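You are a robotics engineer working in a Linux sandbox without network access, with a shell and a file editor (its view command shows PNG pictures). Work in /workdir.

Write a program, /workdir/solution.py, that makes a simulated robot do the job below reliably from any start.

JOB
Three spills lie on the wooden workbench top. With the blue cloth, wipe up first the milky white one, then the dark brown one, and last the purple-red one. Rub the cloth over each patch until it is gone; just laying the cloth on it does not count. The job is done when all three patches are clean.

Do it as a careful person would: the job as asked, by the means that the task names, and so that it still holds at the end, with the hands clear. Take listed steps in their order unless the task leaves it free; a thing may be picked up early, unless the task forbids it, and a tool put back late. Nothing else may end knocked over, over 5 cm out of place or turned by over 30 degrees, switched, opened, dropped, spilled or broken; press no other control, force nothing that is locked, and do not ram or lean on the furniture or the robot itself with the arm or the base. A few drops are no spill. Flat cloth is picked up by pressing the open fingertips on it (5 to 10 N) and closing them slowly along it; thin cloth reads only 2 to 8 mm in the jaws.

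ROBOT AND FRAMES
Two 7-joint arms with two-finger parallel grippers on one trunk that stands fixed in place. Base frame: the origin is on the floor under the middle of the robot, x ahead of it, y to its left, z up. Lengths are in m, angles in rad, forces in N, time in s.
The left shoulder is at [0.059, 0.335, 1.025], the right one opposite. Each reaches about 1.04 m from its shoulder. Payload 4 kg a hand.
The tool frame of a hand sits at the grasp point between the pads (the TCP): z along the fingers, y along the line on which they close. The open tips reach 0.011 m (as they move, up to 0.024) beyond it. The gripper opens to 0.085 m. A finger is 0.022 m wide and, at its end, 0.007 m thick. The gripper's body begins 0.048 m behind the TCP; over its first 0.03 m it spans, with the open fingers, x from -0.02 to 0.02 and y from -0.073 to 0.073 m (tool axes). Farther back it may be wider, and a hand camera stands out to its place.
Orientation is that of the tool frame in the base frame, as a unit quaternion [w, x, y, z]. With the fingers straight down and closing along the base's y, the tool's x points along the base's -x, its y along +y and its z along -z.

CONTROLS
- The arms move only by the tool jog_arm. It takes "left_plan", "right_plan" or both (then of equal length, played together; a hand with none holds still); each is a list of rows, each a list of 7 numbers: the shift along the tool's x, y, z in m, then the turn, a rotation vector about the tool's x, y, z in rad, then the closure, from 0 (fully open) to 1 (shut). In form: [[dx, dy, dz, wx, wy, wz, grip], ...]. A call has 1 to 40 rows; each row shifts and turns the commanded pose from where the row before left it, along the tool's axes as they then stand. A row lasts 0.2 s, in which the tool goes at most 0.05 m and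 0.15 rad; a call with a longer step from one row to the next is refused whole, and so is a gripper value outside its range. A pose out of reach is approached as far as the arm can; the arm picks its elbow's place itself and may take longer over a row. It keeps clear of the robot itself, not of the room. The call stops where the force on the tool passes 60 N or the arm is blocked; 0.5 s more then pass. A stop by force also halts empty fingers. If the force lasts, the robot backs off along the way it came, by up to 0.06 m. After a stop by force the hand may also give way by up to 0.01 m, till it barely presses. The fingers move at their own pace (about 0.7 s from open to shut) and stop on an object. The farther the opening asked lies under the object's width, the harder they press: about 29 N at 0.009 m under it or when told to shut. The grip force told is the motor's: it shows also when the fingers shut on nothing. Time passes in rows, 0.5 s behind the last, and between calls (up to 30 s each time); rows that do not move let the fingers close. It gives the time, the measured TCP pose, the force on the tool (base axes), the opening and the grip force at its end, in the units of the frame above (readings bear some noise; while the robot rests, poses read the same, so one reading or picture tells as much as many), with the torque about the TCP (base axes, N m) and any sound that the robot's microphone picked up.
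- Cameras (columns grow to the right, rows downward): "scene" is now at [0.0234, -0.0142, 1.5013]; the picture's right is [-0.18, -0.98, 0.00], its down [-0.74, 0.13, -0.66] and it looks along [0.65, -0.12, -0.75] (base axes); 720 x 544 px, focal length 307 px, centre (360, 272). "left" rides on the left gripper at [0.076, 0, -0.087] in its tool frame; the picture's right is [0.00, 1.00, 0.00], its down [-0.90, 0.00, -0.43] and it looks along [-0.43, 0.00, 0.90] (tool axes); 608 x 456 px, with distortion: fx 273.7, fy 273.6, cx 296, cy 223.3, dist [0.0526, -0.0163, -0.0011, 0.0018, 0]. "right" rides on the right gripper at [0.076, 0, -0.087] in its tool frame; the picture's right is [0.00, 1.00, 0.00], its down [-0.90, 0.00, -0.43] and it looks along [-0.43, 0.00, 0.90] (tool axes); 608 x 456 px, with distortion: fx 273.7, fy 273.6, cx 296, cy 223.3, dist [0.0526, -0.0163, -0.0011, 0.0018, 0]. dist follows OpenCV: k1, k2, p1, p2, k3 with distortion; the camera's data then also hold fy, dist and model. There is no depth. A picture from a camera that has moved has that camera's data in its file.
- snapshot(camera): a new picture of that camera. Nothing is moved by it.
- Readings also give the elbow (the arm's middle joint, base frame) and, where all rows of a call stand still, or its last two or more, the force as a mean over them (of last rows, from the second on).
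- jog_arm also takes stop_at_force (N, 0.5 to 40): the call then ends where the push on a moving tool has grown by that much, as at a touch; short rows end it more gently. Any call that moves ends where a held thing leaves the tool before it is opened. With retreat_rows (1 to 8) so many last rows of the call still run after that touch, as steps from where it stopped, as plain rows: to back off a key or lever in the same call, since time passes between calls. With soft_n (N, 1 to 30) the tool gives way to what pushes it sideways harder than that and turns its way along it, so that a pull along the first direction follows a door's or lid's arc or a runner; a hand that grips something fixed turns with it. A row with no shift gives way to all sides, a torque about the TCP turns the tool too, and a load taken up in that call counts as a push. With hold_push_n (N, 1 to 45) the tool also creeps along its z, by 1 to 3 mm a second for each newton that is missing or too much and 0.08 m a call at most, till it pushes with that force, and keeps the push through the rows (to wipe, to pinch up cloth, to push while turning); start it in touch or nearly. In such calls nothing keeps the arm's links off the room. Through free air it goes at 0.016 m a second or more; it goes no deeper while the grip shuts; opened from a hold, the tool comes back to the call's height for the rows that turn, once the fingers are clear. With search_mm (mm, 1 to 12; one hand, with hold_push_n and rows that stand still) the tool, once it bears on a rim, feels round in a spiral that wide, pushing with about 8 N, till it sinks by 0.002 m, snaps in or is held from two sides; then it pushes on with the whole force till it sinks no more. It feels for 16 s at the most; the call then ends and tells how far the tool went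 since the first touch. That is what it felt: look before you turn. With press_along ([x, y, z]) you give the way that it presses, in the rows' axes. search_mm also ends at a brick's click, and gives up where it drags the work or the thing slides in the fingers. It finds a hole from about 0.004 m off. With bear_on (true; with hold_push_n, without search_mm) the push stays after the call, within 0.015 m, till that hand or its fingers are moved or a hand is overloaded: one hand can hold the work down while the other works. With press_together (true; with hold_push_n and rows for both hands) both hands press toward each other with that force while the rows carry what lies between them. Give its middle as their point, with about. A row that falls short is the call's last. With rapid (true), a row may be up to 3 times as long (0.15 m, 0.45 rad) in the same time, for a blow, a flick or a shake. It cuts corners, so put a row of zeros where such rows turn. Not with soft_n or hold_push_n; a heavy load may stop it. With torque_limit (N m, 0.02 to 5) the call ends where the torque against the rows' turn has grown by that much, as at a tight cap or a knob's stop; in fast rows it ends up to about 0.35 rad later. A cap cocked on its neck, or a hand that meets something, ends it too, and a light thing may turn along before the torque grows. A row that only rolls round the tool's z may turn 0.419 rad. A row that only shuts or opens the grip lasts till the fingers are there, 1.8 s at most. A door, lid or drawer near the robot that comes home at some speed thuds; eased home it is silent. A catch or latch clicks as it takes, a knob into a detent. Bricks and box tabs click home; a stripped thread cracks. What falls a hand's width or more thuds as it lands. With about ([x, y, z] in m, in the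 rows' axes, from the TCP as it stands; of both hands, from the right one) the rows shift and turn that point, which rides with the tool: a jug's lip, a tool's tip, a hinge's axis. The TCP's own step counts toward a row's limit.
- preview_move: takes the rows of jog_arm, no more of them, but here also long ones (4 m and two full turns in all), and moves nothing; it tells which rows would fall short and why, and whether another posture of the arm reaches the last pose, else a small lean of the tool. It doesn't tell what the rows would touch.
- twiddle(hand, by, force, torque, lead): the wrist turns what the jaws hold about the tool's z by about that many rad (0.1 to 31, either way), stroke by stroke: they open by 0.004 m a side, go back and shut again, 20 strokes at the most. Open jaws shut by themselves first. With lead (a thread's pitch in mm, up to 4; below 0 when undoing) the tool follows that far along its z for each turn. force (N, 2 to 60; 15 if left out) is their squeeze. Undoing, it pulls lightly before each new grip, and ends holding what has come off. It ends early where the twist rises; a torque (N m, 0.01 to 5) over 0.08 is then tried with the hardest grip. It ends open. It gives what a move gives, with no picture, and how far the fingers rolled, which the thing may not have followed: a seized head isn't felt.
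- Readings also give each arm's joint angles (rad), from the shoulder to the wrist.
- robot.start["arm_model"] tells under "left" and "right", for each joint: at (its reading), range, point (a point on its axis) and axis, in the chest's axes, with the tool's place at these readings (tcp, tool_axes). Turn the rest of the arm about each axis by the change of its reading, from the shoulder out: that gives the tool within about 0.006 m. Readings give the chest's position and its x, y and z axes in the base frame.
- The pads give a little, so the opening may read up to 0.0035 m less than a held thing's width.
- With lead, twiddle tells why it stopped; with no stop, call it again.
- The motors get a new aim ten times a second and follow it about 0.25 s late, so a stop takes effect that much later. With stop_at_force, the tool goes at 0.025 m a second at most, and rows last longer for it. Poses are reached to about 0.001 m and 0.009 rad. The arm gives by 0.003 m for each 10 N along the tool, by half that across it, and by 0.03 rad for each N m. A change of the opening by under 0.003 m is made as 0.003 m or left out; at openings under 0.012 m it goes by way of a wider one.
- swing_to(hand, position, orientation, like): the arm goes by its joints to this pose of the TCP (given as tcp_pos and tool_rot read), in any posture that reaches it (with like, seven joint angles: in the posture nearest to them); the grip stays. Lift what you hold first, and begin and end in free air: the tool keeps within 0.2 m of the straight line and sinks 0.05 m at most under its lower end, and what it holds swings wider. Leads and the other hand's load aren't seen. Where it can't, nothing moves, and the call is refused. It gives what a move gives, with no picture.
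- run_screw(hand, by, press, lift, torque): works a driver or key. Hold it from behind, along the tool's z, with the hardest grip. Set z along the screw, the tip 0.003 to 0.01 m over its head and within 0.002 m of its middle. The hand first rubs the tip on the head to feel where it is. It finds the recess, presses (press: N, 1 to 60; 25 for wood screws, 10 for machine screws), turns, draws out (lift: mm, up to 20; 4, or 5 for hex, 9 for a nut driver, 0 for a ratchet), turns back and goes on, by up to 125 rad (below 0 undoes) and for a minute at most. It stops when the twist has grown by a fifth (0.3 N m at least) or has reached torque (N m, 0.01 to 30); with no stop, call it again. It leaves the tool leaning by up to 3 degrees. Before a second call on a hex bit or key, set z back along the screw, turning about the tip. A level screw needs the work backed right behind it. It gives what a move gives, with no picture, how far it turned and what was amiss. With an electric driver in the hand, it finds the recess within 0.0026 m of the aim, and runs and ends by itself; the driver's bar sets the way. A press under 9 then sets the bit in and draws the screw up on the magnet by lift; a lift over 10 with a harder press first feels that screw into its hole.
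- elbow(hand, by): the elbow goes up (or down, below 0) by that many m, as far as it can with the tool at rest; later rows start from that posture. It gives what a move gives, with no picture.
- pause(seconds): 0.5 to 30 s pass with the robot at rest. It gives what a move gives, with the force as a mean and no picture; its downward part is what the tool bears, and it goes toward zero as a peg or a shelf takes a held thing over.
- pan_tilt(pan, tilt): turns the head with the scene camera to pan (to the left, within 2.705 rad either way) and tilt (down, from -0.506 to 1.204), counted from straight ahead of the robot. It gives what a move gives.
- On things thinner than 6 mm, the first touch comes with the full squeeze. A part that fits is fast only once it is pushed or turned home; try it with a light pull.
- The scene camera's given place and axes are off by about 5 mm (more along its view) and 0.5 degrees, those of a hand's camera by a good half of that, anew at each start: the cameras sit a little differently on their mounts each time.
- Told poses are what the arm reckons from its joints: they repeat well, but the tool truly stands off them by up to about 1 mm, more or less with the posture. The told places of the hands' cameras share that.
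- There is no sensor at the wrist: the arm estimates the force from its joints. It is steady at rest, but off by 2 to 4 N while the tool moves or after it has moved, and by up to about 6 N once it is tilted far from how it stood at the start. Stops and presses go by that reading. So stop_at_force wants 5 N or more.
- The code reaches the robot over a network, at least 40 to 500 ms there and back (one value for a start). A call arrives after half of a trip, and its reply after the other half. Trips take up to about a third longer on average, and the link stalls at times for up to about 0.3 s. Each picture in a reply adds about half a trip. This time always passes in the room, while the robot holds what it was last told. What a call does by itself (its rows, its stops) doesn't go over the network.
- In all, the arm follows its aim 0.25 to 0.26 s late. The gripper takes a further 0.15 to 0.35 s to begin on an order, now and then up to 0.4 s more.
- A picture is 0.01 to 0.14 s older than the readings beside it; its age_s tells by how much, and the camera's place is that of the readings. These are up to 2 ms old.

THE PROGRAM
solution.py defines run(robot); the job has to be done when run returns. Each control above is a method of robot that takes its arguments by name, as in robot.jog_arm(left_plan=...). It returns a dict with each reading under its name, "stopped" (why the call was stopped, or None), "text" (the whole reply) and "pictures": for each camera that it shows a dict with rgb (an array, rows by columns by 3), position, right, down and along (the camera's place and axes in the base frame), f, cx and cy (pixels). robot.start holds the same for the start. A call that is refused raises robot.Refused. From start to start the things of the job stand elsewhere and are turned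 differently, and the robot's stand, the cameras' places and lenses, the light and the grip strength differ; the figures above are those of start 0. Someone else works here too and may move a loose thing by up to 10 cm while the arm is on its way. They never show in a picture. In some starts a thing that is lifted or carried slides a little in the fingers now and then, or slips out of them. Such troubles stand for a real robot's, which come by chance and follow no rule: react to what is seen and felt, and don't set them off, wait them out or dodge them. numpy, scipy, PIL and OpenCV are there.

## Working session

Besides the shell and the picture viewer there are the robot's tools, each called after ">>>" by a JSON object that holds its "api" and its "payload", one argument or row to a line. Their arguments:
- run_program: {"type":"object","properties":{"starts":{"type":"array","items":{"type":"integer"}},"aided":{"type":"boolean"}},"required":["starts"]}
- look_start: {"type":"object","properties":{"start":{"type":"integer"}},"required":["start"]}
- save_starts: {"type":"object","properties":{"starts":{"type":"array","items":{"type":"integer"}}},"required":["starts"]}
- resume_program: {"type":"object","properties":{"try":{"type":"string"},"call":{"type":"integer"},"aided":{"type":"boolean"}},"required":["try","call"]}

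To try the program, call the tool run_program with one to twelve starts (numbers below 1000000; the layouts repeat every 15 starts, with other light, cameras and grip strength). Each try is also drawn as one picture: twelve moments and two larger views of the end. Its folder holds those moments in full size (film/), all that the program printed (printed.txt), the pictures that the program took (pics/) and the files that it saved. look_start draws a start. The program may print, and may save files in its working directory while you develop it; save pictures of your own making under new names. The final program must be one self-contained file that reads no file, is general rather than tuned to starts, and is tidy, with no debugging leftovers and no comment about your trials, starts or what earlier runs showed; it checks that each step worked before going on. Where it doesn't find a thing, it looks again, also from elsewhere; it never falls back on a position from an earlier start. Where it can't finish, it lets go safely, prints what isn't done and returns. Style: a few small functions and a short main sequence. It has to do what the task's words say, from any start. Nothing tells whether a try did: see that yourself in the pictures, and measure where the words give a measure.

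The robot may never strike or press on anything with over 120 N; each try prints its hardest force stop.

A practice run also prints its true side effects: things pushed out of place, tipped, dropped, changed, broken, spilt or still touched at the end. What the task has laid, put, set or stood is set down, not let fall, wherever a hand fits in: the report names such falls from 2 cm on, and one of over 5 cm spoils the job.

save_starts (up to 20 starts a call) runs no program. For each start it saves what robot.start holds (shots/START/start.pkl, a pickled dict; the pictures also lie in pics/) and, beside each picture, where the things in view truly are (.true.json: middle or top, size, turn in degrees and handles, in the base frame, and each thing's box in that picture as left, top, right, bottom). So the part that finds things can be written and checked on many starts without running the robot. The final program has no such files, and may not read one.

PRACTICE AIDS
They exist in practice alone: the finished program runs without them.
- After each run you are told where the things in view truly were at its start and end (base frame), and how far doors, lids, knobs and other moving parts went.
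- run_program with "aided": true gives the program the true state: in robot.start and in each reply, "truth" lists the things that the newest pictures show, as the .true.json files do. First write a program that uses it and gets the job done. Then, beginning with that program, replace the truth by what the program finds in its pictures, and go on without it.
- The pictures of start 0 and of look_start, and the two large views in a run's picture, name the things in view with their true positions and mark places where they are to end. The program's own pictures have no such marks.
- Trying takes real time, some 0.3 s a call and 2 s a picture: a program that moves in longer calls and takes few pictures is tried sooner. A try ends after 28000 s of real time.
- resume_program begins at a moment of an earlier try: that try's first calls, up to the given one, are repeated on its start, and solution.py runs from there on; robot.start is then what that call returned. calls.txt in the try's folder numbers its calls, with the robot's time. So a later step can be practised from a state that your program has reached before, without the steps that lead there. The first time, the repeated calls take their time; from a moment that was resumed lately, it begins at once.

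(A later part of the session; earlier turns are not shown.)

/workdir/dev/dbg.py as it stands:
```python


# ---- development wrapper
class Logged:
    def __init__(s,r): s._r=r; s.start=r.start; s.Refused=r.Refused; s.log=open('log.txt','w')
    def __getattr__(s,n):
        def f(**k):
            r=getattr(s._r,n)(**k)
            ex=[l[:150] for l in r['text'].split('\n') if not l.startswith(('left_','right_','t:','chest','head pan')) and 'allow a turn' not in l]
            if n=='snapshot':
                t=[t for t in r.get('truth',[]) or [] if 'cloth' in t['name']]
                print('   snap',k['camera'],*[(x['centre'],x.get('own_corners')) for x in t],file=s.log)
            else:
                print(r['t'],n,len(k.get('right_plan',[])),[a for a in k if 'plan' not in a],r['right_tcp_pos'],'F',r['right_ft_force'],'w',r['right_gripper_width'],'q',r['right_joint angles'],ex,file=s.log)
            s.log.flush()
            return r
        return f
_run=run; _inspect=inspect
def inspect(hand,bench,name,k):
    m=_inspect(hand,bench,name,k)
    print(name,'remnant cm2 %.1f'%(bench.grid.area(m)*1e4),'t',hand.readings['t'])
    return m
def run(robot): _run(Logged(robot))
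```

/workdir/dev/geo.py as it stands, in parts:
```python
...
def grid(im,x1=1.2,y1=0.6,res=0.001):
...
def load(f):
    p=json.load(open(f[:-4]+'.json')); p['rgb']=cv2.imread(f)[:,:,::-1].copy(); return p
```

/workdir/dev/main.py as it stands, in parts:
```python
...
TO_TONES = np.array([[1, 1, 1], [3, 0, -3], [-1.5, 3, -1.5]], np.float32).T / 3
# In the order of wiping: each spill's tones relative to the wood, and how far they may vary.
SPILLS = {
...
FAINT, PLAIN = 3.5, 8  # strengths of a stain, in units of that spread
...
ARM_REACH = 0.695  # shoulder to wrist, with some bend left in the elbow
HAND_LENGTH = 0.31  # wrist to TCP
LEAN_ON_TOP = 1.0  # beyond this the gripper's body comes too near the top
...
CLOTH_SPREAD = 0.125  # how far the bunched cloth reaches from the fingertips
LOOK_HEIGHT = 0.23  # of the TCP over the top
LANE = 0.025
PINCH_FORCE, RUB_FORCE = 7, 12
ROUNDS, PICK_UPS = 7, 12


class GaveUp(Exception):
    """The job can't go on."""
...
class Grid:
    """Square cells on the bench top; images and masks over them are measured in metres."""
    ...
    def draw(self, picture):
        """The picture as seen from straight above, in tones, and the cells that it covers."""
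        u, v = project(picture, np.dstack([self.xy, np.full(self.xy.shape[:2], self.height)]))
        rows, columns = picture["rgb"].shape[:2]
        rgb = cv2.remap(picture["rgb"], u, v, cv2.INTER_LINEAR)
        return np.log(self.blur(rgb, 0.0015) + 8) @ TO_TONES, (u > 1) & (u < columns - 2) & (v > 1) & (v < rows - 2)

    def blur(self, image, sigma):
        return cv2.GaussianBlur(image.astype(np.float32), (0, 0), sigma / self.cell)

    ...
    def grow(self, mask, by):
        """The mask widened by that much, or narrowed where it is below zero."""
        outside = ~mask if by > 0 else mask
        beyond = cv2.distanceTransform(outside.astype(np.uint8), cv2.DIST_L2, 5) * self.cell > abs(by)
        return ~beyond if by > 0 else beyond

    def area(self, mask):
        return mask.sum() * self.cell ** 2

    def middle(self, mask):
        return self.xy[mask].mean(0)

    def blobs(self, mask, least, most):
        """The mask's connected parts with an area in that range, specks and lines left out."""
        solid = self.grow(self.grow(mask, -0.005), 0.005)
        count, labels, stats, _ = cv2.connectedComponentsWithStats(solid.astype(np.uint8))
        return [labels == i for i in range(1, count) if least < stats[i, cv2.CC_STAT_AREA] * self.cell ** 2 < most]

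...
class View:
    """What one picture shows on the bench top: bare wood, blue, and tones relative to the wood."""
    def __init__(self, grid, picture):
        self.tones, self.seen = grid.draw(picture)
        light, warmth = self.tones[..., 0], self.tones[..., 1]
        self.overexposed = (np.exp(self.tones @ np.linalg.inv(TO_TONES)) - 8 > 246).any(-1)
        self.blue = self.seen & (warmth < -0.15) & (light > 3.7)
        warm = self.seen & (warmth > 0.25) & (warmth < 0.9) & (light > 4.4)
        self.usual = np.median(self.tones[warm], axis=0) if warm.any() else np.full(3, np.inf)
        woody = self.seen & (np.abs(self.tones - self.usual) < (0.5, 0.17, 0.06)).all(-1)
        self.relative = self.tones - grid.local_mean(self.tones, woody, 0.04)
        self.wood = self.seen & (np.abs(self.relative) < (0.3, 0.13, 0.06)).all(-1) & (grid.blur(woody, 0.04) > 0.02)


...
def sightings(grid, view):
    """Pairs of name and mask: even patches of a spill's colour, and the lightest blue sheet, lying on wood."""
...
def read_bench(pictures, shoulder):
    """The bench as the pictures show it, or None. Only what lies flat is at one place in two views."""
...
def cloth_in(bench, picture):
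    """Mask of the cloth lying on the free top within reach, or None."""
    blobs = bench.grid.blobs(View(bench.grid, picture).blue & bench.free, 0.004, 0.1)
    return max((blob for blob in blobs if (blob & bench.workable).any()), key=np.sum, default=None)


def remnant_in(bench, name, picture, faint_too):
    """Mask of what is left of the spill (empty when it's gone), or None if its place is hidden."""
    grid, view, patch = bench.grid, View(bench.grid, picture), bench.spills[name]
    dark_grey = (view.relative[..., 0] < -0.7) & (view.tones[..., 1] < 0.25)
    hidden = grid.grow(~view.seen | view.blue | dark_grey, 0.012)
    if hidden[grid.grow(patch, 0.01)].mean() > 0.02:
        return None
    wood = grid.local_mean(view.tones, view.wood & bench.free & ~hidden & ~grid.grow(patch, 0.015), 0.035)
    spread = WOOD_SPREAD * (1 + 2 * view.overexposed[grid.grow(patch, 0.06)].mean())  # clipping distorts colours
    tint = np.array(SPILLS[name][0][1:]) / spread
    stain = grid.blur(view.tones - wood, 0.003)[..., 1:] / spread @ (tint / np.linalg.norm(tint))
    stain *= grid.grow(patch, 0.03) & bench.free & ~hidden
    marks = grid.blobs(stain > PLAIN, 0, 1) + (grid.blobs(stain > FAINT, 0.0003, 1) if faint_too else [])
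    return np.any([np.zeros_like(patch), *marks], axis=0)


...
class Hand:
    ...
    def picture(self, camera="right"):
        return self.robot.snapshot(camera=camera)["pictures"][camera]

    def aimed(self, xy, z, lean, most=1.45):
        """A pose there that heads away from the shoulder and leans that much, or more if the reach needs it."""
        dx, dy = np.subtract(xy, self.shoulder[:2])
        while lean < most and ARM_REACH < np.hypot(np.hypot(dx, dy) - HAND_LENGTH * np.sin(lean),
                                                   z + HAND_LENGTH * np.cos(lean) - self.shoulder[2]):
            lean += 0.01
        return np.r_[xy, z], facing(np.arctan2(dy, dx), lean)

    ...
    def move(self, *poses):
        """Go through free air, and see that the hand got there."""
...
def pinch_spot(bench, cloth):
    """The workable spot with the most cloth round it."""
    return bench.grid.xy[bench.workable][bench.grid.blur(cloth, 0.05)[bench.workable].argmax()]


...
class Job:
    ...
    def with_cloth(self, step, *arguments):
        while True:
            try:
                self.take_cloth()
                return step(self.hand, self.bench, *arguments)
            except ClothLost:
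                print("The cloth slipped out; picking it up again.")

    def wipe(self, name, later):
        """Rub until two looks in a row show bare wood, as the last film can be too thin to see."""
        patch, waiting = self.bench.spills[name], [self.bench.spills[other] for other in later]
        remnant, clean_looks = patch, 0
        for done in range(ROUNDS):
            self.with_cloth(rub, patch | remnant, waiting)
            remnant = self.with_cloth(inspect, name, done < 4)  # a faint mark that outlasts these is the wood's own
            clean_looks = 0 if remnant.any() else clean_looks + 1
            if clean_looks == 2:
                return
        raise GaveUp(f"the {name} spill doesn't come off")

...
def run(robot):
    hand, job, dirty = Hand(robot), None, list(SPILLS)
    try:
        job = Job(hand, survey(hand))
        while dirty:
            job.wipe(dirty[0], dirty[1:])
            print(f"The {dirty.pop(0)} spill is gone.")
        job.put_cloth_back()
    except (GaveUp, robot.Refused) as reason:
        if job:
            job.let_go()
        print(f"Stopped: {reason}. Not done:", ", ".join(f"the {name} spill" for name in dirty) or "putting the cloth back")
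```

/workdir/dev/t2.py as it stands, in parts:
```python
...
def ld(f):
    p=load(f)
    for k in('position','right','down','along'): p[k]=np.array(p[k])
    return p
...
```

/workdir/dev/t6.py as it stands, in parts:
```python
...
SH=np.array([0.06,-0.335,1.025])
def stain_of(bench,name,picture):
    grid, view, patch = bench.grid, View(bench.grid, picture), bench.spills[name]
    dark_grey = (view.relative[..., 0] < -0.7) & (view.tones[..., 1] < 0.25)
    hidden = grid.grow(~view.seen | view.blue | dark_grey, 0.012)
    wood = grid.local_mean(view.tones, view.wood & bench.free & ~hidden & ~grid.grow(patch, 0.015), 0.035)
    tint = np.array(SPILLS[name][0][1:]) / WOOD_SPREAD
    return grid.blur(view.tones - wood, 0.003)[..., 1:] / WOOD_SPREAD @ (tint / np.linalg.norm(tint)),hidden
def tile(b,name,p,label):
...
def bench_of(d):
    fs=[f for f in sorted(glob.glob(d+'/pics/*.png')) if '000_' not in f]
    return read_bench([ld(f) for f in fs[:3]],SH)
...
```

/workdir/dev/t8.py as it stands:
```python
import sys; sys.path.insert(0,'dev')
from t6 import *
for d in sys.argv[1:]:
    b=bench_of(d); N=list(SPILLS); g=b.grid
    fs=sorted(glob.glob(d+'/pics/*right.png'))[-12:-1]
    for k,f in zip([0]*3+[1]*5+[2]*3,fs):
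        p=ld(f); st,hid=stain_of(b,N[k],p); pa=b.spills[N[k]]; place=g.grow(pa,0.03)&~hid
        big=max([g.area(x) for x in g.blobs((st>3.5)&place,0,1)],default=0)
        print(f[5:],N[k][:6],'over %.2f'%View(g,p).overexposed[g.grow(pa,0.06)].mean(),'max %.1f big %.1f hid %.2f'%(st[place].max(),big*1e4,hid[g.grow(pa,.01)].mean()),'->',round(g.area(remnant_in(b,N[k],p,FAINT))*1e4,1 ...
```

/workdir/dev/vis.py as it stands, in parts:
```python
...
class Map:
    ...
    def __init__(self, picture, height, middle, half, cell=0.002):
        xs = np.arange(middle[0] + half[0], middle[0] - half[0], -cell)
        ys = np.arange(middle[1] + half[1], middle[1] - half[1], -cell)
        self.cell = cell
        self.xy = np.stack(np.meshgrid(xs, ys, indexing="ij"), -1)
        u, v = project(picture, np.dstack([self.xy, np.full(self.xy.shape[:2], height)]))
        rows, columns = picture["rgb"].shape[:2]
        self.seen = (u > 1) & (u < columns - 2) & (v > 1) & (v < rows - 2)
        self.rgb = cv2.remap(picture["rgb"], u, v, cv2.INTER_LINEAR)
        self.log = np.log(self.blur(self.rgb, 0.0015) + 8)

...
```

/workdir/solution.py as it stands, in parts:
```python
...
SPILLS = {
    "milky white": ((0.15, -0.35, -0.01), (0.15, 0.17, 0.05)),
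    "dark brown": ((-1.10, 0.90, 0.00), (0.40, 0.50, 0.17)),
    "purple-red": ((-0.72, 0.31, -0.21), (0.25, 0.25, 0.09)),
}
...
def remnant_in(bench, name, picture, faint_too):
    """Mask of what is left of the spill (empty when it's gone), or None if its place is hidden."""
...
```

```bash
cd /workdir && python - <<'E'
s=open('dev/main.py').read()
def rep(a,b):
    global s
    assert s.count(a)==1,(s.count(a),a)
    s=s.replace(a,b)
rep('''        """A pose there that heads away from the shoulder and leans that much, or more if the reach needs it."""
        dx, dy = np.subtract(xy, self.shoulder[:2])
        while lean < most and ARM_REACH < np.hypot(np.hypot(dx, dy) - HAND_LENGTH * np.sin(lean),
                                                   z + HAND_LENGTH * np.cos(lean) - self.shoulder[2]):
''','''        """A pose there that heads away from the shoulder and leans that much, as far as the reach allows."""
        dx, dy, dz = np.r_[xy, z] - self.shoulder
        out = np.hypot(dx, dy)
        lean = min(lean, np.arcsin(np.clip((out - WRIST_NEAREST) / HAND_LENGTH, 0, 1)))
        while lean < most and ARM_REACH < np.hypot(out - HAND_LENGTH * np.sin(lean), dz + HAND_LENGTH * np.cos(lean)):
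''')
rep('''HAND_LENGTH = 0.31''','''WRIST_NEAREST = 0.385  # out from the shoulder; nearer, the upper arm comes upright, which is singular
HAND_LENGTH = 0.31''')
rep('''        print(f"Stopped: {reason}. Not done:", ", ".join(f"the {name} spill" for name in dirty) or "putting the cloth back")
''','''        undone = [f"wiping up the {name} spill" for name in dirty] or ["putting the cloth back"]
        print(f"Stopped: {reason}. Not done: {', '.join(undone)}.")
''')
rep('''            print(f"The {dirty.pop(0)} spill is gone.")
''','''            print(f"The {dirty[0]} spill is gone.")
            dirty = dirty[1:]
''')
rep('''        return np.log(self.blur(rgb, 0.0015) + 8) @ TO_TONES,''','''        return np.log(self.blur(rgb, 0.0015) + BLACK) @ TO_TONES,''')
rep("(np.exp(self.tones @ np.linalg.inv(TO_TONES)) - 8 > 246)","(np.exp(self.tones @ np.linalg.inv(TO_TONES)) - BLACK > 246)")
rep('''# In the order of wiping''','''BLACK = 8  # added to RGB before the log
# In the order of wiping''')
rep('''LANE = 0.025
''','''LANE = 0.025  # between strokes
''')
rep('''ROUNDS, PICK_UPS = 7, 12
''','''ROUNDS, PICK_UPS = 7, 12  # at the most: of rubbing for each spill, and of the cloth in all
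''')
rep('''        return np.log(self.blur(rgb, 0.0015) + BLACK) @ TO_TONES, (u > 1) & (u < columns - 2) & (v > 1) & (v < rows - 2)
''','''        seen = (u > 1) & (u < columns - 2) & (v > 1) & (v < rows - 2)
        return np.log(self.blur(rgb, 0.0015) + BLACK) @ TO_TONES, seen
''')
rep('''            remnant = self.with_cloth(inspect, name, done < 4)  # a faint mark that outlasts these is the wood's own
''','''            faint_too = done < ROUNDS - 3  # a faint mark that outlasts so much rubbing is the wood's own
            remnant = self.with_cloth(inspect, name, faint_too)
''')
open('dev/main.py','w').write(s)
E
cp dev/main.py solution.py; awk 'length>120{print FILENAME": "FNR}' solution.py; python -m pyflakes solution.py 2>&1 | head; python -c "import solution"; wc -l solution.py; sed -n 1,45p solution.py; sed -n '/^def survey/,$p' solution.py
```

```text
python3.13: No module named pyflakes
506 solution.py
"""Wipe three spills off the workbench with the blue cloth, in the order asked.

The right hand pinches the cloth up, rubs each patch until its camera sees bare
wood there, and lays the cloth back. The left hand only lends its camera.
"""
from contextlib import suppress
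from dataclasses import dataclass

import cv2
import numpy as np
from scipy.spatial.transform import Rotation

# Colours are log RGB turned into three tones: lightness, red over blue, green over both.
TO_TONES = np.array([[1, 1, 1], [3, 0, -3], [-1.5, 3, -1.5]], np.float32).T / 3
BLACK = 8  # added to RGB before the log
# In the order of wiping: each spill's tones relative to the wood, and how far they may vary.
SPILLS = {
    "milky white": ((0.15, -0.35, -0.01), (0.15, 0.17, 0.05)),
    "dark brown": ((-1.10, 0.90, 0.00), (0.40, 0.50, 0.17)),
    "purple-red": ((-0.72, 0.31, -0.21), (0.25, 0.25, 0.09)),
}
WOOD_SPREAD = np.array([0.02, 0.004])  # of the two colour tones in bare wood
FAINT, PLAIN = 3.5, 8  # strengths of a stain, in units of that spread
MAP_X, MAP_Y = (0.40, 1.10), (-0.75, 0.65)  # the part of the bench within reach

# Poses to look from: TCP, heading and lean of the fingers.
LEFT_LOOK = ((0.44, 0.45, 1.16), -0.55, 0.9)
RIGHT_LOOKS = [((0.58, -0.36, 1.13), 0.7, 0.9), ((0.58, -0.05, 1.15), 0.3, 0.6), ((0.60, -0.30, 1.15), -0.1, 0.55)]

ARM_REACH = 0.695  # shoulder to wrist, with some bend left in the elbow
WRIST_NEAREST = 0.385  # out from the shoulder; nearer, the upper arm comes upright, which is singular
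HAND_LENGTH = 0.31  # wrist to TCP
LEAN_ON_TOP = 1.0  # beyond this the gripper's body comes too near the top
REACH_ON_TOP = 0.985  # shoulder to fingertips, at that lean
CLOTH_SPREAD = 0.125  # how far the bunched cloth reaches from the fingertips
LOOK_HEIGHT = 0.23  # of the TCP over the top
LANE = 0.025  # between strokes
PINCH_FORCE, RUB_FORCE = 7, 12
ROUNDS, PICK_UPS = 7, 12  # at the most: of rubbing for each spill, and of the cloth in all


class GaveUp(Exception):
    """The job can't go on."""


def survey(hand):
    clear_the_view(hand)
    for pictures in look_around(hand):
        bench = read_bench(pictures, hand.shoulder)
        if bench:
            return bench
    raise GaveUp("the cloth and the three spills weren't all found")


def search_cloth(hand, bench):
    hand.rise(bench.grid.height + LOOK_HEIGHT)
    for pictures in look_around(hand):
        for picture in pictures:
            cloth = cloth_in(bench, picture)
            if cloth is not None:
                return cloth
    raise GaveUp("the cloth isn't within reach on the bench top")


def pinch_spot(bench, cloth):
    """The workable spot with the most cloth round it."""
    return bench.grid.xy[bench.workable][bench.grid.blur(cloth, 0.05)[bench.workable].argmax()]


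def look_down_on(hand, bench, spot):
    """The cloth as the hand's camera sees it from over that spot, or None."""
    hand.move(hand.aimed(spot - (0.08, 0), bench.grid.height + LOOK_HEIGHT, 0.45))
    return cloth_in(bench, hand.picture())


def pick_up(hand, bench, cloth):
    """Pinch the cloth up by its middle; cloth is where it was last seen. Gives the pinch pose, or None."""
    grid, top = bench.grid, bench.grid.height
    for _ in range(3):
        spot = pinch_spot(bench, cloth)
        cloth = look_down_on(hand, bench, spot)
        if cloth is None:
            return None
        if np.linalg.norm(pinch_spot(bench, cloth) - spot) < 0.04:
            break
    spread_out = grid.area(cloth) > 0.8 * grid.area(bench.cloth)
    place, turn = hand.aimed(pinch_spot(bench, cloth), top + 0.05, 0.26 if spread_out else 0.7, LEAN_ON_TOP)
    hand.move((place + (0, 0, 0.04), turn), (place, turn))
    hand.touch_down(top)
    if spread_out and any(grid.area(View(grid, hand.picture(camera)).wood & grid.grow(cloth, -0.025)) > 0.001
                          for camera in ("right", "scene")):
        return None  # it was moved meanwhile
    hand.set_grip([0] * 3 + list(np.linspace(0, 1, 14)[1:]) + [1] * 2, **hand.pressing(PINCH_FORCE))
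    hand.holding = hand.has_cloth()
    hand.carry_height = top + (0.23 if spread_out else 0.30)
    return (place, turn) if hand.holding else None


def strokes(bench, patch, waiting):
    """Fingertip points that cross the patch lane by lane, both ways, clear of things and of the waiting spills."""
    grid, allowed = bench.grid, bench.workable.copy()
    for spill in waiting:
        allowed &= ~grid.grow(spill, CLOTH_SPREAD)
    middle = grid.middle(patch)
    half = np.maximum(np.ptp(grid.xy[patch], axis=0) / 2 + 0.01, 0.04)
    away = np.sign(middle - grid.middle(waiting[0])) if waiting else np.ones(2)
    points = []
    for along in (1, 0):
        across = 1 - along
        width = half[across] - LANE / 2
        for lane in np.linspace(width, -width, int(np.ceil(2 * width / LANE)) + 1):
            ends = np.zeros((2, 2))
            ends[:, along], ends[:, across] = (half[along], -half[along]), lane
            points += list(ends if len(points) % 4 == 0 else ends[::-1])
    return [grid.nearest(allowed, middle + away * point) for point in points], away


def rub(hand, bench, patch, waiting):
    """Lay the cloth down so that it trails away from the waiting spills, rub the patch and lift it again."""
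    top = bench.grid.height
    points, away = strokes(bench, patch, waiting)
    farthest = max(points, key=lambda point: np.linalg.norm(point - hand.shoulder[:2]))
    turn = hand.aimed(farthest, top + 0.035, 0.8, LEAN_ON_TOP)[1]
    tips = turn.apply([0, 0, 0.018])[:2]
    beside = bench.grid.middle(patch) + (-0.02, 0.11 * away[1])
    hand.move(hand.aimed(beside, hand.carry_height, 0.8), hand.aimed(beside, hand.carry_height - 0.07, 0.8),
              (np.r_[points[0] - tips, top + 0.06], turn))
    hand.touch_down(top)
    place, turn = hand.pose()
    hand.follow([(np.r_[point - tips, place[2]], turn) for point in points[1:]], 0.025, **hand.pressing(RUB_FORCE))
    hand.rise(hand.carry_height)


def inspect(hand, bench, name, faint_too):
    """Hold the cloth aside, over the bench, and look at what is left of the spill."""
    grid = bench.grid
    x = np.mean([grid.middle(patch)[0] for patch in bench.spills.values()])
    for aside, camera in ((0.22, "right"), (0.30, "right"), (0.30, "left")):
        hand.move(hand.aimed((x, grid.middle(bench.spills[name])[1] - aside), hand.carry_height, 0.6))
        remnant = remnant_in(bench, name, hand.picture(camera), faint_too)
        if remnant is not None:
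            return remnant
    return bench.spills[name]


def lay_down(hand, bench, home):
    """Set the cloth down at the pose it was taken from and draw the open hand back. Tells if it lies there."""
    place, turn = home
    hand.rise(hand.carry_height)
    hand.move(hand.aimed(place[:2], hand.carry_height, 0.45), (place + (0, 0, 0.015), turn))
    hand.touch_down(bench.grid.height)
    hand.release()
    hand.rise(bench.grid.height + LOOK_HEIGHT)
    cloth = look_down_on(hand, bench, place[:2])
    return cloth is not None and np.linalg.norm(bench.grid.middle(cloth) - place[:2]) < 0.08


# ---------------------------------------------------------------- the job

class Job:
    """The steps that need the cloth in hand. Whenever it slips out, it is picked up again."""

    def __init__(self, hand, bench):
        self.hand, self.bench = hand, bench
        self.home, self.pick_ups = None, 0

    def take_cloth(self):
        hand = self.hand
        while not hand.holding:
            self.pick_ups += 1
            if self.pick_ups > PICK_UPS:
                raise GaveUp("the cloth doesn't stay in the fingers")
            cloth = self.bench.cloth if self.pick_ups == 1 else search_cloth(hand, self.bench)
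            pose = pick_up(hand, self.bench, cloth)
            self.home = self.home or pose
        hand.rise(hand.carry_height)

    def with_cloth(self, step, *arguments):
        while True:
            try:
                self.take_cloth()
                return step(self.hand, self.bench, *arguments)
            except ClothLost:
                print("The cloth slipped out; picking it up again.")

    def wipe(self, name, later):
        """Rub until two looks in a row show bare wood, as the last film can be too thin to see."""
        patch, waiting = self.bench.spills[name], [self.bench.spills[other] for other in later]
        remnant, clean_looks = patch, 0
        for done in range(ROUNDS):
            self.with_cloth(rub, patch | remnant, waiting)
            faint_too = done < ROUNDS - 3  # a faint mark that outlasts so much rubbing is the wood's own
            remnant = self.with_cloth(inspect, name, faint_too)
            clean_looks = 0 if remnant.any() else clean_looks + 1
            if clean_looks == 2:
                return
        raise GaveUp(f"the {name} spill doesn't come off")

    def put_cloth_back(self):
        while not self.with_cloth(lay_down, self.home):
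            print("The cloth isn't at its place yet.")

    def let_go(self):
        """Leave the cloth on the bench and the hand clear of it, as far as the arm can still move."""
        with suppress(GaveUp, ClothLost, self.hand.robot.Refused):
            if self.hand.holding:
                lay_down(self.hand, self.bench, self.home)
        with suppress(GaveUp, self.hand.robot.Refused):
            self.hand.release()
            self.hand.rise(self.bench.grid.height + LOOK_HEIGHT)


def run(robot):
    hand, job, dirty = Hand(robot), None, list(SPILLS)
    try:
        job = Job(hand, survey(hand))
        while dirty:
            job.wipe(dirty[0], dirty[1:])
            print(f"The {dirty[0]} spill is gone.")
            dirty = dirty[1:]
        job.put_cloth_back()
    except (GaveUp, robot.Refused) as reason:
        if job:
            job.let_go()
        undone = [f"wiping up the {name} spill" for name in dirty] or ["putting the cloth back"]
        print(f"Stopped: {reason}. Not done: {', '.join(undone)}.")
```

```bash
cd /workdir && cat > dev/t11.py <<'E'
import sys; sys.path.insert(0,'dev')
from t6 import *
import json
from multiprocessing import Pool
np.set_printoptions(precision=2,suppress=True,linewidth=200)
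S=[2, 6, 7, 13, 21, 23, 24, 25, 26, 27, 29, 33]
def pics(s): return [ld(f) for f in sorted(glob.glob(f'runs/007_start{s}/pics/*.png')) if '000_' not in f]
def aug(p,r,K):
    p=dict(p); x=(p['rgb']/255.).astype('f4')
    g=np.exp(r.uniform(-.2,.15)*K+r.uniform(-.05,.05,3)*K); sb=r.uniform(0.01,1.0)*K
    x=cv2.GaussianBlur(x,(0,0),sb)**np.exp(r.uniform(-.08,.08)*K)*g+r.normal(0,r.uniform(0,.012)*K,x.shape)
    p['rgb']=np.clip(x*255,0,255).astype('u1'); return p,g
def one(a):
    s,seed,K=a; r=np.random.default_rng(seed*100+s); cv2.setNumThreads(1)
    c=np.array(json.load(open(f'shots/{s%15}/pics/000_scene.true.json'))['things'][0]['centre'][:2])
    P,G=zip(*[aug(p,r,K) for p in pics(s)]); b=read_bench(P[:3],SH)
    if b is None:
        g=Grid(0.881,0.002)
        return s,seed,'none',[(np.round(G[i],2),[n[:5] for n,_ in sightings(g,View(g,P[i]))]) for i in range(3)]
    g=b.grid; e=max(np.linalg.norm(g.middle(m)-c-t) for m,t in zip(b.spills.values(),[(.038,.562),(-.071,.402),(.036,.235)]))
    ar=min(g.area(m) for m in b.spills.values()); cl=cloth_in(b,P[4])
    wk=min((b.workable&m).sum()/m.sum() for m in b.spills.values())
    ok=e<0.02 and ar>0.0035 and cl is not None and np.linalg.norm(pinch_spot(b,cl)-c)<0.02 and abs(g.height-.881)<.01 and wk>.9
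    return s,seed,'ok' if ok else 'bad',(e,ar,g.height,wk,None if cl is None else pinch_spot(b,cl)-c)
if __name__=='__main__':
    g=Grid(0.881,0.004)
    U=np.array([[View(g,p).usual for p in pics(s)[:3]] for s in S]); print('usual range',U.min(0),U.max(0),sep='\n')
    K=float(sys.argv[1])
    with Pool(4) as pool: R=pool.map(one,[(s,k,K) for s in S for k in range(8)])
    print(sum(r[2]=='ok' for r in R),len(R))
    for r in R:
        if r[2]!='ok': print(r)
E
nproc; time python dev/t11.py 1.0
```

```text
2
usual range
[[4.92 0.41 0.  ]
 [5.03 0.41 0.  ]
 [4.97 0.41 0.01]]
[[5.19 0.56 0.05]
 [5.32 0.54 0.03]
 [5.32 0.6  0.03]]
94 96
(21, 4, 'bad', (np.float64(0.006469513722925387), np.float64(0.0031), np.float64(0.8830000000000002), np.float64(0.9768888888888889), array([ 0.01, -0.  ])))
(21, 6, 'bad', (np.float64(0.0066889976303389186), np.float64(0.00314), np.float64(0.8830000000000002), np.float64(0.9767025089605734), array([ 0.01, -0.  ])))
real	0m52.480s
user	1m38.984s
sys	0m3.664s
```

```bash
cd /workdir && cmp dev/main.py solution.py && md5sum solution.py
```

```text
3897f9ebb0299b01948f6cedf06ac226  solution.py
```

>>> {"api": "run_program", "payload": {
  "starts": [1005,2017,3003,4508]
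}}

```text
start 1005: the program ran to its end; ended at 184 s after 74 calls; force stops 0; side effects: none; picture: runs/012_start1005/film.png
truly, at the start (base frame, m): microfibre cloth middle [0.792, -0.372, 0.883], its own corners [[0.669, -0.246, 0.883], [0.665, -0.485, 0.883], [0.906, -0.492, 0.883], [0.911, -0.253, 0.883]], 100% lying open
truly, at the end (base frame, m): microfibre cloth middle [0.805, -0.352, 0.899], its own corners [[0.743, -0.348, 0.883], [0.747, -0.374, 0.884], [0.87, -0.373, 0.885], [0.859, -0.334, 0.888]], 26% lying open; sanding block middle [0.828, -0.59, 0.895], turned -20.0 degrees; vice screw bar middle [0.558, 0.67, 0.926], turned to -0.0 degrees (shut 0.0, open 200.0); vice jaw middle [0.633, 0.67, 0.95], slid to -0.0 (shut 0.0, open 0.08); sponge middle [1.0, -0.48, 0.896]; kitchen scale tare button middle [1.002, -0.225, 0.899], slid to -0.0 (shut 0.0, open 0.002); right workbench drawer middle [0.858, -0.272, 0.741], slid to 0.0 (shut 0.0, open 0.385); measuring jug middle [1.128, -0.39, 0.952], turned -60.0 degrees
truly, parts that move: vice screw bar turns from 0 (shut) to 200 (open) degrees: -0 at the start, -0 to -0 on the way, -0 at the end; vice jaw slides from 0 (shut) to 80 (open) mm: -0 at the start, -0 to -0 on the way, -0 at the end; kitchen scale tare button slides from 0 (shut) to 2 (open) mm: -0 at the start, -0 to -0 on the way, -0 at the end; right workbench drawer slides from 0 (shut) to 385 (open) mm: 0 at the start, 0 to 0 on the way, 0 at the end; small spray bottle trigger turns from 0 (shut) to 20 (open) degrees: -0 at the start, -0 to -0 on the way, -0 at the end; bucket handle turns from 93 (shut) to -93 (open) degrees: 93 at the start, 93 to 93 on the way, 93 at the end; bottom tool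 chest drawer slides from 0 (shut) to 215 (open) mm: 0 at the start, 0 to 0 on the way, 0 at the end; third tool chest drawer slides from 0 (shut) to 215 (open) mm: 0 at the start, 0 to 0 on the way, 0 at the end
The milky white spill is gone.
The dark brown spill is gone.
The purple-red spill is gone.

start 2017: the program ran to its end; ended at 175 s after 73 calls; force stops 0; side effects: none; picture: runs/012_start2017/film.png
truly, at the start (base frame, m): microfibre cloth middle [0.692, -0.322, 0.883], its own corners [[0.569, -0.196, 0.883], [0.565, -0.435, 0.883], [0.806, -0.442, 0.883], [0.811, -0.203, 0.883]], 100% lying open
truly, at the end (base frame, m): microfibre cloth middle [0.694, -0.316, 0.9], its own corners [[0.663, -0.279, 0.884], [0.669, -0.303, 0.882], [0.766, -0.318, 0.884], [0.783, -0.312, 0.892]], 24% lying open; sanding block middle [0.728, -0.54, 0.895], turned -20.0 degrees; vice jaw middle [0.533, 0.72, 0.95], slid to -0.0 (shut 0.0, open 0.08); vice screw bar middle [0.458, 0.72, 0.926], turned to -0.0 degrees (shut 0.0, open 200.0); sponge middle [0.926, -0.45, 0.896]; kitchen scale tare button middle [0.928, -0.195, 0.899], slid to -0.0 (shut 0.0, open 0.002); right workbench drawer middle [0.758, -0.222, 0.741], slid to 0.0 (shut 0.0, open 0.385)
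truly, parts that move: right workbench drawer slides from 0 (shut) to 385 (open) mm: 0 at the start, 0 to 0 on the way, 0 at the end; vice jaw slides from 0 (shut) to 80 (open) mm: -0 at the start, -0 to -0 on the way, -0 at the end; vice screw bar turns from 0 (shut) to 200 (open) degrees: -0 at the start, -0 to -0 on the way, -0 at the end; kitchen scale tare button slides from 0 (shut) to 2 (open) mm: -0 at the start, -0 to -0 on the way, -0 at the end; bucket handle turns from 93 (shut) to -93 (open) degrees: 93 at the start, 93 to 93 on the way, 93 at the end; bottom tool chest drawer slides from 0 (shut) to 215 (open) mm: 0 at the start, 0 to 0 on the way, 0 at the end; third tool chest drawer slides from 0 (shut) to 215 (open) mm: 0 at the start, 0 to 0 on the way, 0 at the end; second tool chest drawer slides from 0 (shut) to 215 (open) mm: 0 at the start, 0 to 0 on the way, 0 at the end
The milky white spill is gone.
The dark brown spill is gone.
The purple-red spill is gone.

start 3003: the program ran to its end; ended at 190 s after 80 calls; force stops 0; side effects: none; picture: runs/012_start3003/film.png
truly, at the start (base frame, m): microfibre cloth middle [0.692, -0.422, 0.883], its own corners [[0.569, -0.296, 0.883], [0.565, -0.535, 0.883], [0.806, -0.542, 0.883], [0.811, -0.303, 0.883]], 100% lying open
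truly, at the end (base frame, m): microfibre cloth middle [0.682, -0.409, 0.901], its own corners [[0.646, -0.375, 0.882], [0.682, -0.388, 0.883], [0.764, -0.467, 0.883], [0.696, -0.37, 0.885]], 25% lying open; vice jaw middle [0.533, 0.62, 0.95], slid to -0.0 (shut 0.0, open 0.08); vice screw bar middle [0.458, 0.62, 0.926], turned to -0.0 degrees (shut 0.0, open 200.0); sanding block middle [0.728, -0.64, 0.895], turned -20.0 degrees; kitchen scale tare button middle [0.902, -0.345, 0.899], slid to -0.0 (shut 0.0, open 0.002); sponge middle [0.9, -0.6, 0.896]; right workbench drawer middle [0.758, -0.322, 0.741], slid to 0.0 (shut 0.0, open 0.385)
truly, parts that move: vice jaw slides from 0 (shut) to 80 (open) mm: -0 at the start, -0 to -0 on the way, -0 at the end; vice screw bar turns from 0 (shut) to 200 (open) degrees: -0 at the start, -0 to -0 on the way, -0 at the end; right workbench drawer slides from 0 (shut) to 385 (open) mm: 0 at the start, 0 to 0 on the way, 0 at the end; kitchen scale tare button slides from 0 (shut) to 2 (open) mm: -0 at the start, -0 to -0 on the way, -0 at the end; bucket handle turns from 93 (shut) to -93 (open) degrees: 93 at the start, 93 to 93 on the way, 93 at the end; small spray bottle trigger turns from 0 (shut) to 20 (open) degrees: -0 at the start, -0 to -0 on the way, -0 at the end; bottom tool chest drawer slides from 0 (shut) to 215 (open) mm: 0 at the start, 0 to 0 on the way, 0 at the end; third tool chest drawer slides from 0 (shut) to 215 (open) mm: 0 at the start, 0 to 0 on the way, 0 at the end
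The milky white spill is gone.
The dark brown spill is gone.
The purple-red spill is gone.

start 4508: the program ran to its end; ended at 217 s after 80 calls; force stops 0; side effects: none; picture: runs/012_start4508/film.png
truly, at the start (base frame, m): microfibre cloth middle [0.742, -0.422, 0.883], its own corners [[0.619, -0.296, 0.883], [0.615, -0.535, 0.883], [0.856, -0.542, 0.883], [0.861, -0.303, 0.883]], 100% lying open
truly, at the end (base frame, m): microfibre cloth middle [0.736, -0.439, 0.898], its own corners [[0.692, -0.362, 0.883], [0.724, -0.394, 0.886], [0.822, -0.434, 0.883], [0.783, -0.4, 0.883]], 25% lying open; vice screw bar middle [0.508, 0.62, 0.926], turned to -0.0 degrees (shut 0.0, open 200.0); vice jaw middle [0.583, 0.62, 0.95], slid to -0.0 (shut 0.0, open 0.08); sanding block middle [0.778, -0.64, 0.895], turned -20.0 degrees; sponge middle [0.95, -0.505, 0.896]; kitchen scale tare button middle [0.952, -0.25, 0.899], slid to -0.0 (shut 0.0, open 0.002); right workbench drawer middle [0.808, -0.322, 0.741], slid to 0.0 (shut 0.0, open 0.385); measuring jug middle [1.078, -0.415, 0.952], turned -60.0 degrees
truly, parts that move: vice screw bar turns from 0 (shut) to 200 (open) degrees: -0 at the start, -0 to -0 on the way, -0 at the end; vice jaw slides from 0 (shut) to 80 (open) mm: -0 at the start, -0 to -0 on the way, -0 at the end; kitchen scale tare button slides from 0 (shut) to 2 (open) mm: -0 at the start, -0 to -0 on the way, -0 at the end; right workbench drawer slides from 0 (shut) to 385 (open) mm: 0 at the start, 0 to 0 on the way, 0 at the end; bucket handle turns from 93 (shut) to -93 (open) degrees: 93 at the start, 93 to 93 on the way, 93 at the end; bottom tool chest drawer slides from 0 (shut) to 215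 (open) mm: 0 at the start, 0 to 0 on the way, 0 at the end; third tool chest drawer slides from 0 (shut) to 215 (open) mm: 0 at the start, 0 to 0 on the way, 0 at the end; second tool chest drawer slides from 0 (shut) to 215 (open) mm: 0 at the start, 0 to 0 on the way, 0 at the end
The milky white spill is gone.
The dark brown spill is gone.
The purple-red spill is gone.
```

```bash
cd /workdir && md5sum solution.py && cat > dev/chk.py <<'E'
import sys; sys.path.insert(0,'dev')
from t6 import *
# per run: survey top view, then enhanced crops of each patch at its last inspection; prints stain of all patches at each look
rows=[]
for d in sys.argv[1:]:
    b=bench_of(d); N=list(SPILLS); g=b.grid
    fs=[f for f in sorted(glob.glob(d+'/pics/*.png')) if '000_' not in f]
    k=max(i for i,f in enumerate(fs) if 'scene' in f)
    looks=[f for f in fs[k+1:-1]]
    last={}; line=[]
    for f in looks:
        p=ld(f); y=p['position'][1]
        n=min(N,key=lambda n: min(abs(g.middle(b.spills[n])[1]-a-y) for a in (0.22,0.27)))
        vals=[]
        for m in N:
            st,hid=stain_of(b,m,p); v=b.spills[m]&~hid
            vals.append('%5.1f'%st[v].mean() if v.sum()>0.3*b.spills[m].sum() else '    -')
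        line.append(n[0]+':'+''.join(vals))
        if remnant_in(b,n,p,True) is not None: last[n]=p
    print(d[5:],' |'.join(line))
    rows.append(np.hstack([tile(b,n,last[n],d.split('start')[1]+' '+n[:6]) for n in N]))
while len(rows)%3: rows.append(rows[0]*0) if len(rows)!=4 else rows.extend([rows[0]*0]*2)
cv2.imwrite('dev/o.png',np.vstack([np.hstack(rows[i:i+3]) for i in range(0,len(rows),3)])[:,:,::-1])
E
python dev/chk.py runs/012_*; ls runs/012_start1005/film
```

```text
3897f9ebb0299b01948f6cedf06ac226  solution.py
012_start1005 p: 15.4 43.8 48.5 |m: 15.0 25.5 42.4 |p:    -    - 47.0 |m:  0.2    - 41.0 |m:  0.1 33.3    - |m: -0.4    - 41.1 |d: -0.7  2.2    - |d: -0.6  0.0    - |p:    -  0.2  0.9 |p:    -  0.2 -0.7
012_start2017 m:  0.4 36.4 45.1 |m: -0.4 31.0 44.5 |d: -0.7  2.9    - |d: -0.7  0.4    - |p:    -    -  1.2 |p:    -    - -0.1
012_start3003 m:  0.4    - 42.6 |m: -0.6    - 42.6 |d:    -  2.9    - |d:    -  0.3    - |d:    -  0.4    - |p:    -    -  1.3 |p:    -    - -0.7
012_start4508 m:  0.2    - 44.6 |m: -0.5    - 44.7 |d:    -  3.0    - |d:    -  0.3    - |d:    -  0.2    - |p:    -    -  0.9 |p:    -    -  0.1
00_0s.png
01_6s.png
02_24s.png
03_44s.png
04_57s.png
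05_74s.png
06_93s.png
07_105s.png
08_123s.png
09_141s.png
10_165s.png
11_184s.png
```

View /workdir/dev/o.png

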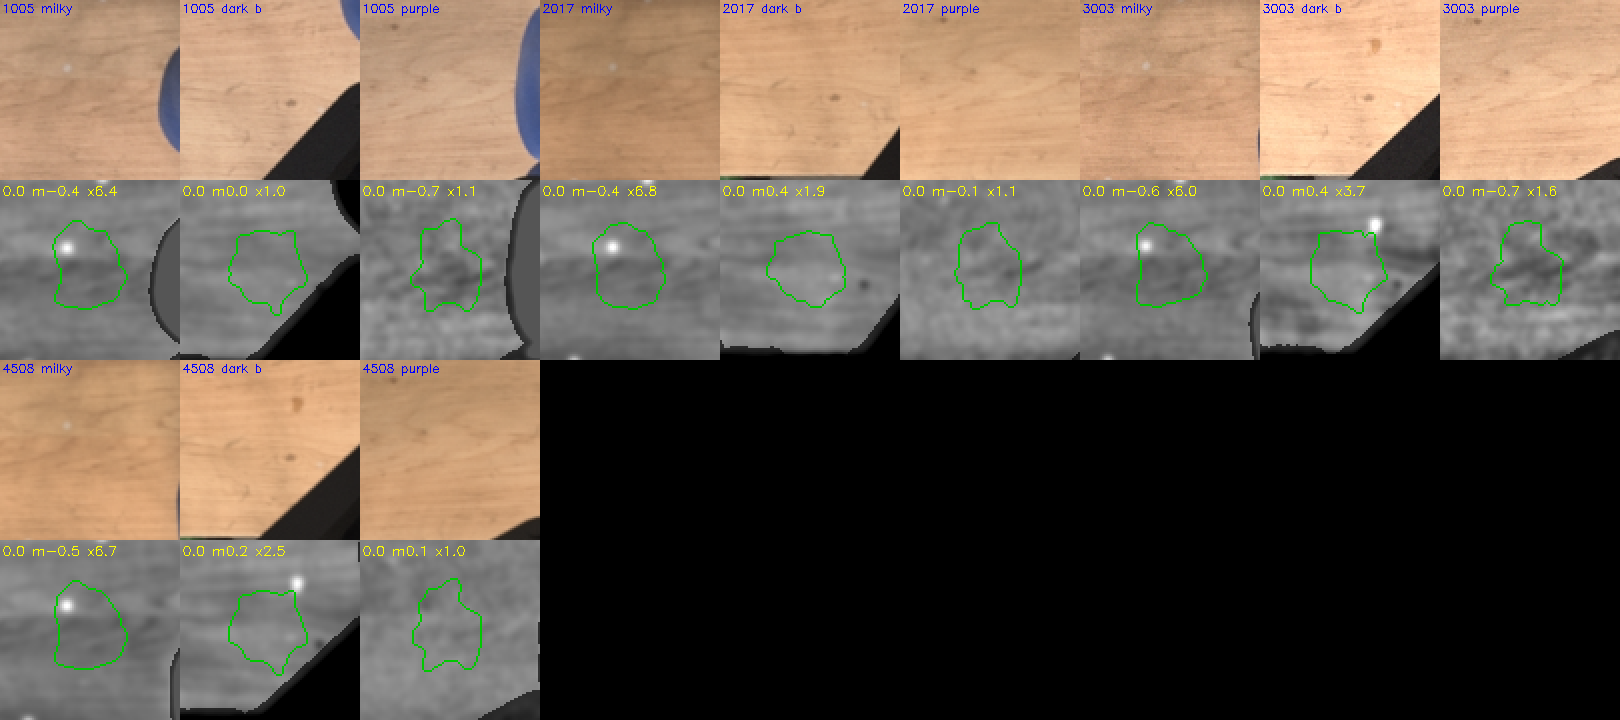

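View /workdir/runs/012_start1005/film.png

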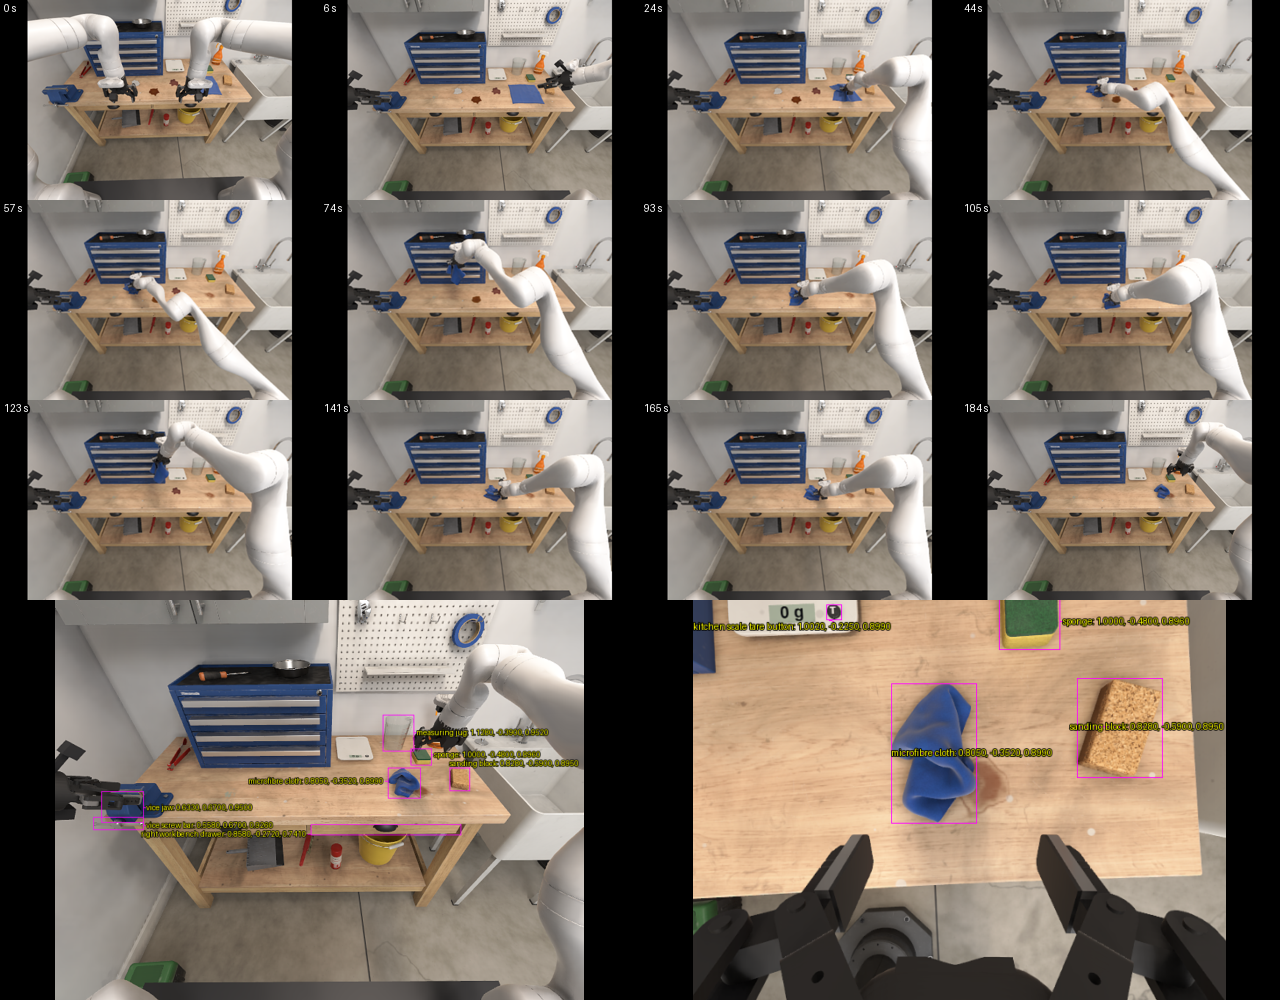

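```bash
cd /workdir && cp dev/main.py dev/main_v2.py && python - <<'E'
import sys,json; sys.path.insert(0,'dev')
from t6 import *
for d in sorted(glob.glob('runs/012_*')):
    b=bench_of(d); g=b.grid; m=list(b.spills.values())
    D=lambda a: cv2.distanceTransform((~a).astype('u1'),cv2.DIST_L2,5)*g.cell
    out=[D(m[1])[m[0]].min(),D(m[2])[m[1]].min()]
    fs=sorted(glob.glob(d+'/pics/*right.png')); st,h=stain_of(b,'dark brown',ld(fs[-4]))
    dr=(st>3.5)&~h&g.grow(m[1],0.03)
    print(d,np.round(out,3),'drop cm2',round(g.area(dr)*1e4,1),'max',st[dr].max() if dr.any() else 0,'from purple',D(m[2])[dr].mean() if dr.any() else 0,'from patch',D(m[1])[dr].mean() if dr.any() else 0)
    print(json.load(open(d+'/pics/000_right.json'))['position'])
E
```

```text
runs/012_start1005 [0.11 0.12] drop cm2 0.0 max 0 from purple 0 from patch 0
[0.3549, -0.1595, 1.1649]
runs/012_start2017 [0.11 0.12] drop cm2 0.0 max 0 from purple 0 from patch 0
[0.3683, -0.1149, 1.1867]
runs/012_start3003 [0.11 0.12] drop cm2 1.4 max 7.838205248117447 from purple 0.109833956 from patch 0.008273645
[0.3345, -0.2054, 1.1874]
runs/012_start4508 [0.11 0.12] drop cm2 1.1 max 6.483012437820435 from purple 0.113707885 from patch 0.008494685
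[0.3556, -0.1577, 1.2187]
```

```bash
cd /workdir && python - <<'E'
s=open('dev/main.py').read()
def rep(a,b):
    global s
    assert s.count(a)==1,(s.count(a),a)
    s=s.replace(a,b)
rep('CLOTH_SPREAD = 0.125 ','CLOTH_SPREAD = 0.095 ')
rep('''        remnant, clean_looks = patch, 0
        for done in range(ROUNDS):
            self.with_cloth(rub, patch | remnant, waiting)
''','''        area, clean_looks = patch, 0
        for done in range(ROUNDS):
            self.with_cloth(rub, area, waiting)
''')
rep('''            if clean_looks == 2:
                return
''','''            if clean_looks == 2:
                return
            area = self.bench.grid.grow(patch | remnant, 0.01)  # wider, for drops pushed over the rim
''')
rep('grid.blobs(stain > FAINT, 0.0003, 1)','grid.blobs(stain > FAINT, 0.00015, 1)')
open('dev/main.py','w').write(s)
E
cat > dev/exp4.py <<'E'

# ---- experiment: clearance to the waiting spills
_insp2=inspect; _rub=rub
def inspect(hand,bench,name,k):
    m=_insp2(hand,bench,name,k)
    p=hand.picture('left')
    return m
def rub(hand,b,patch,waiting):
    if not waiting:
        hand.move(hand.aimed((0.7,-0.4),hand.carry_height,0.6)); hand.picture('scene'); hand.picture('right')
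        raise GaveUp('experiment over')
    _rub(hand,b,patch,waiting)
_run3=run
def run(robot):
    global CLOTH_SPREAD
    if round(float(robot.start['pictures']['right']['position'][1]),3) in (-0.159,-0.16,-0.115): CLOTH_SPREAD=0.075
    print(CLOTH_SPREAD); _run3(robot)
E
cat dev/main.py dev/dbg.py dev/exp4.py > solution.py && python -c "import solution" && python dev/t8.py runs/009_start0 runs/009_start9 runs/009_start7 | awk '$NF!="0.0"'
```

```text
009_start9/pics/064_right.png dark b over 0.00 max 11.4 big 4.0 hid 0.00 -> 4.0
009_start7/pics/065_right.png dark b over 0.27 max 13.5 big 18.3 hid 0.00 -> 2.7
009_start7/pics/077_right.png dark b over 0.00 max 9.0 big 1.8 hid 0.00 -> 1.8
```

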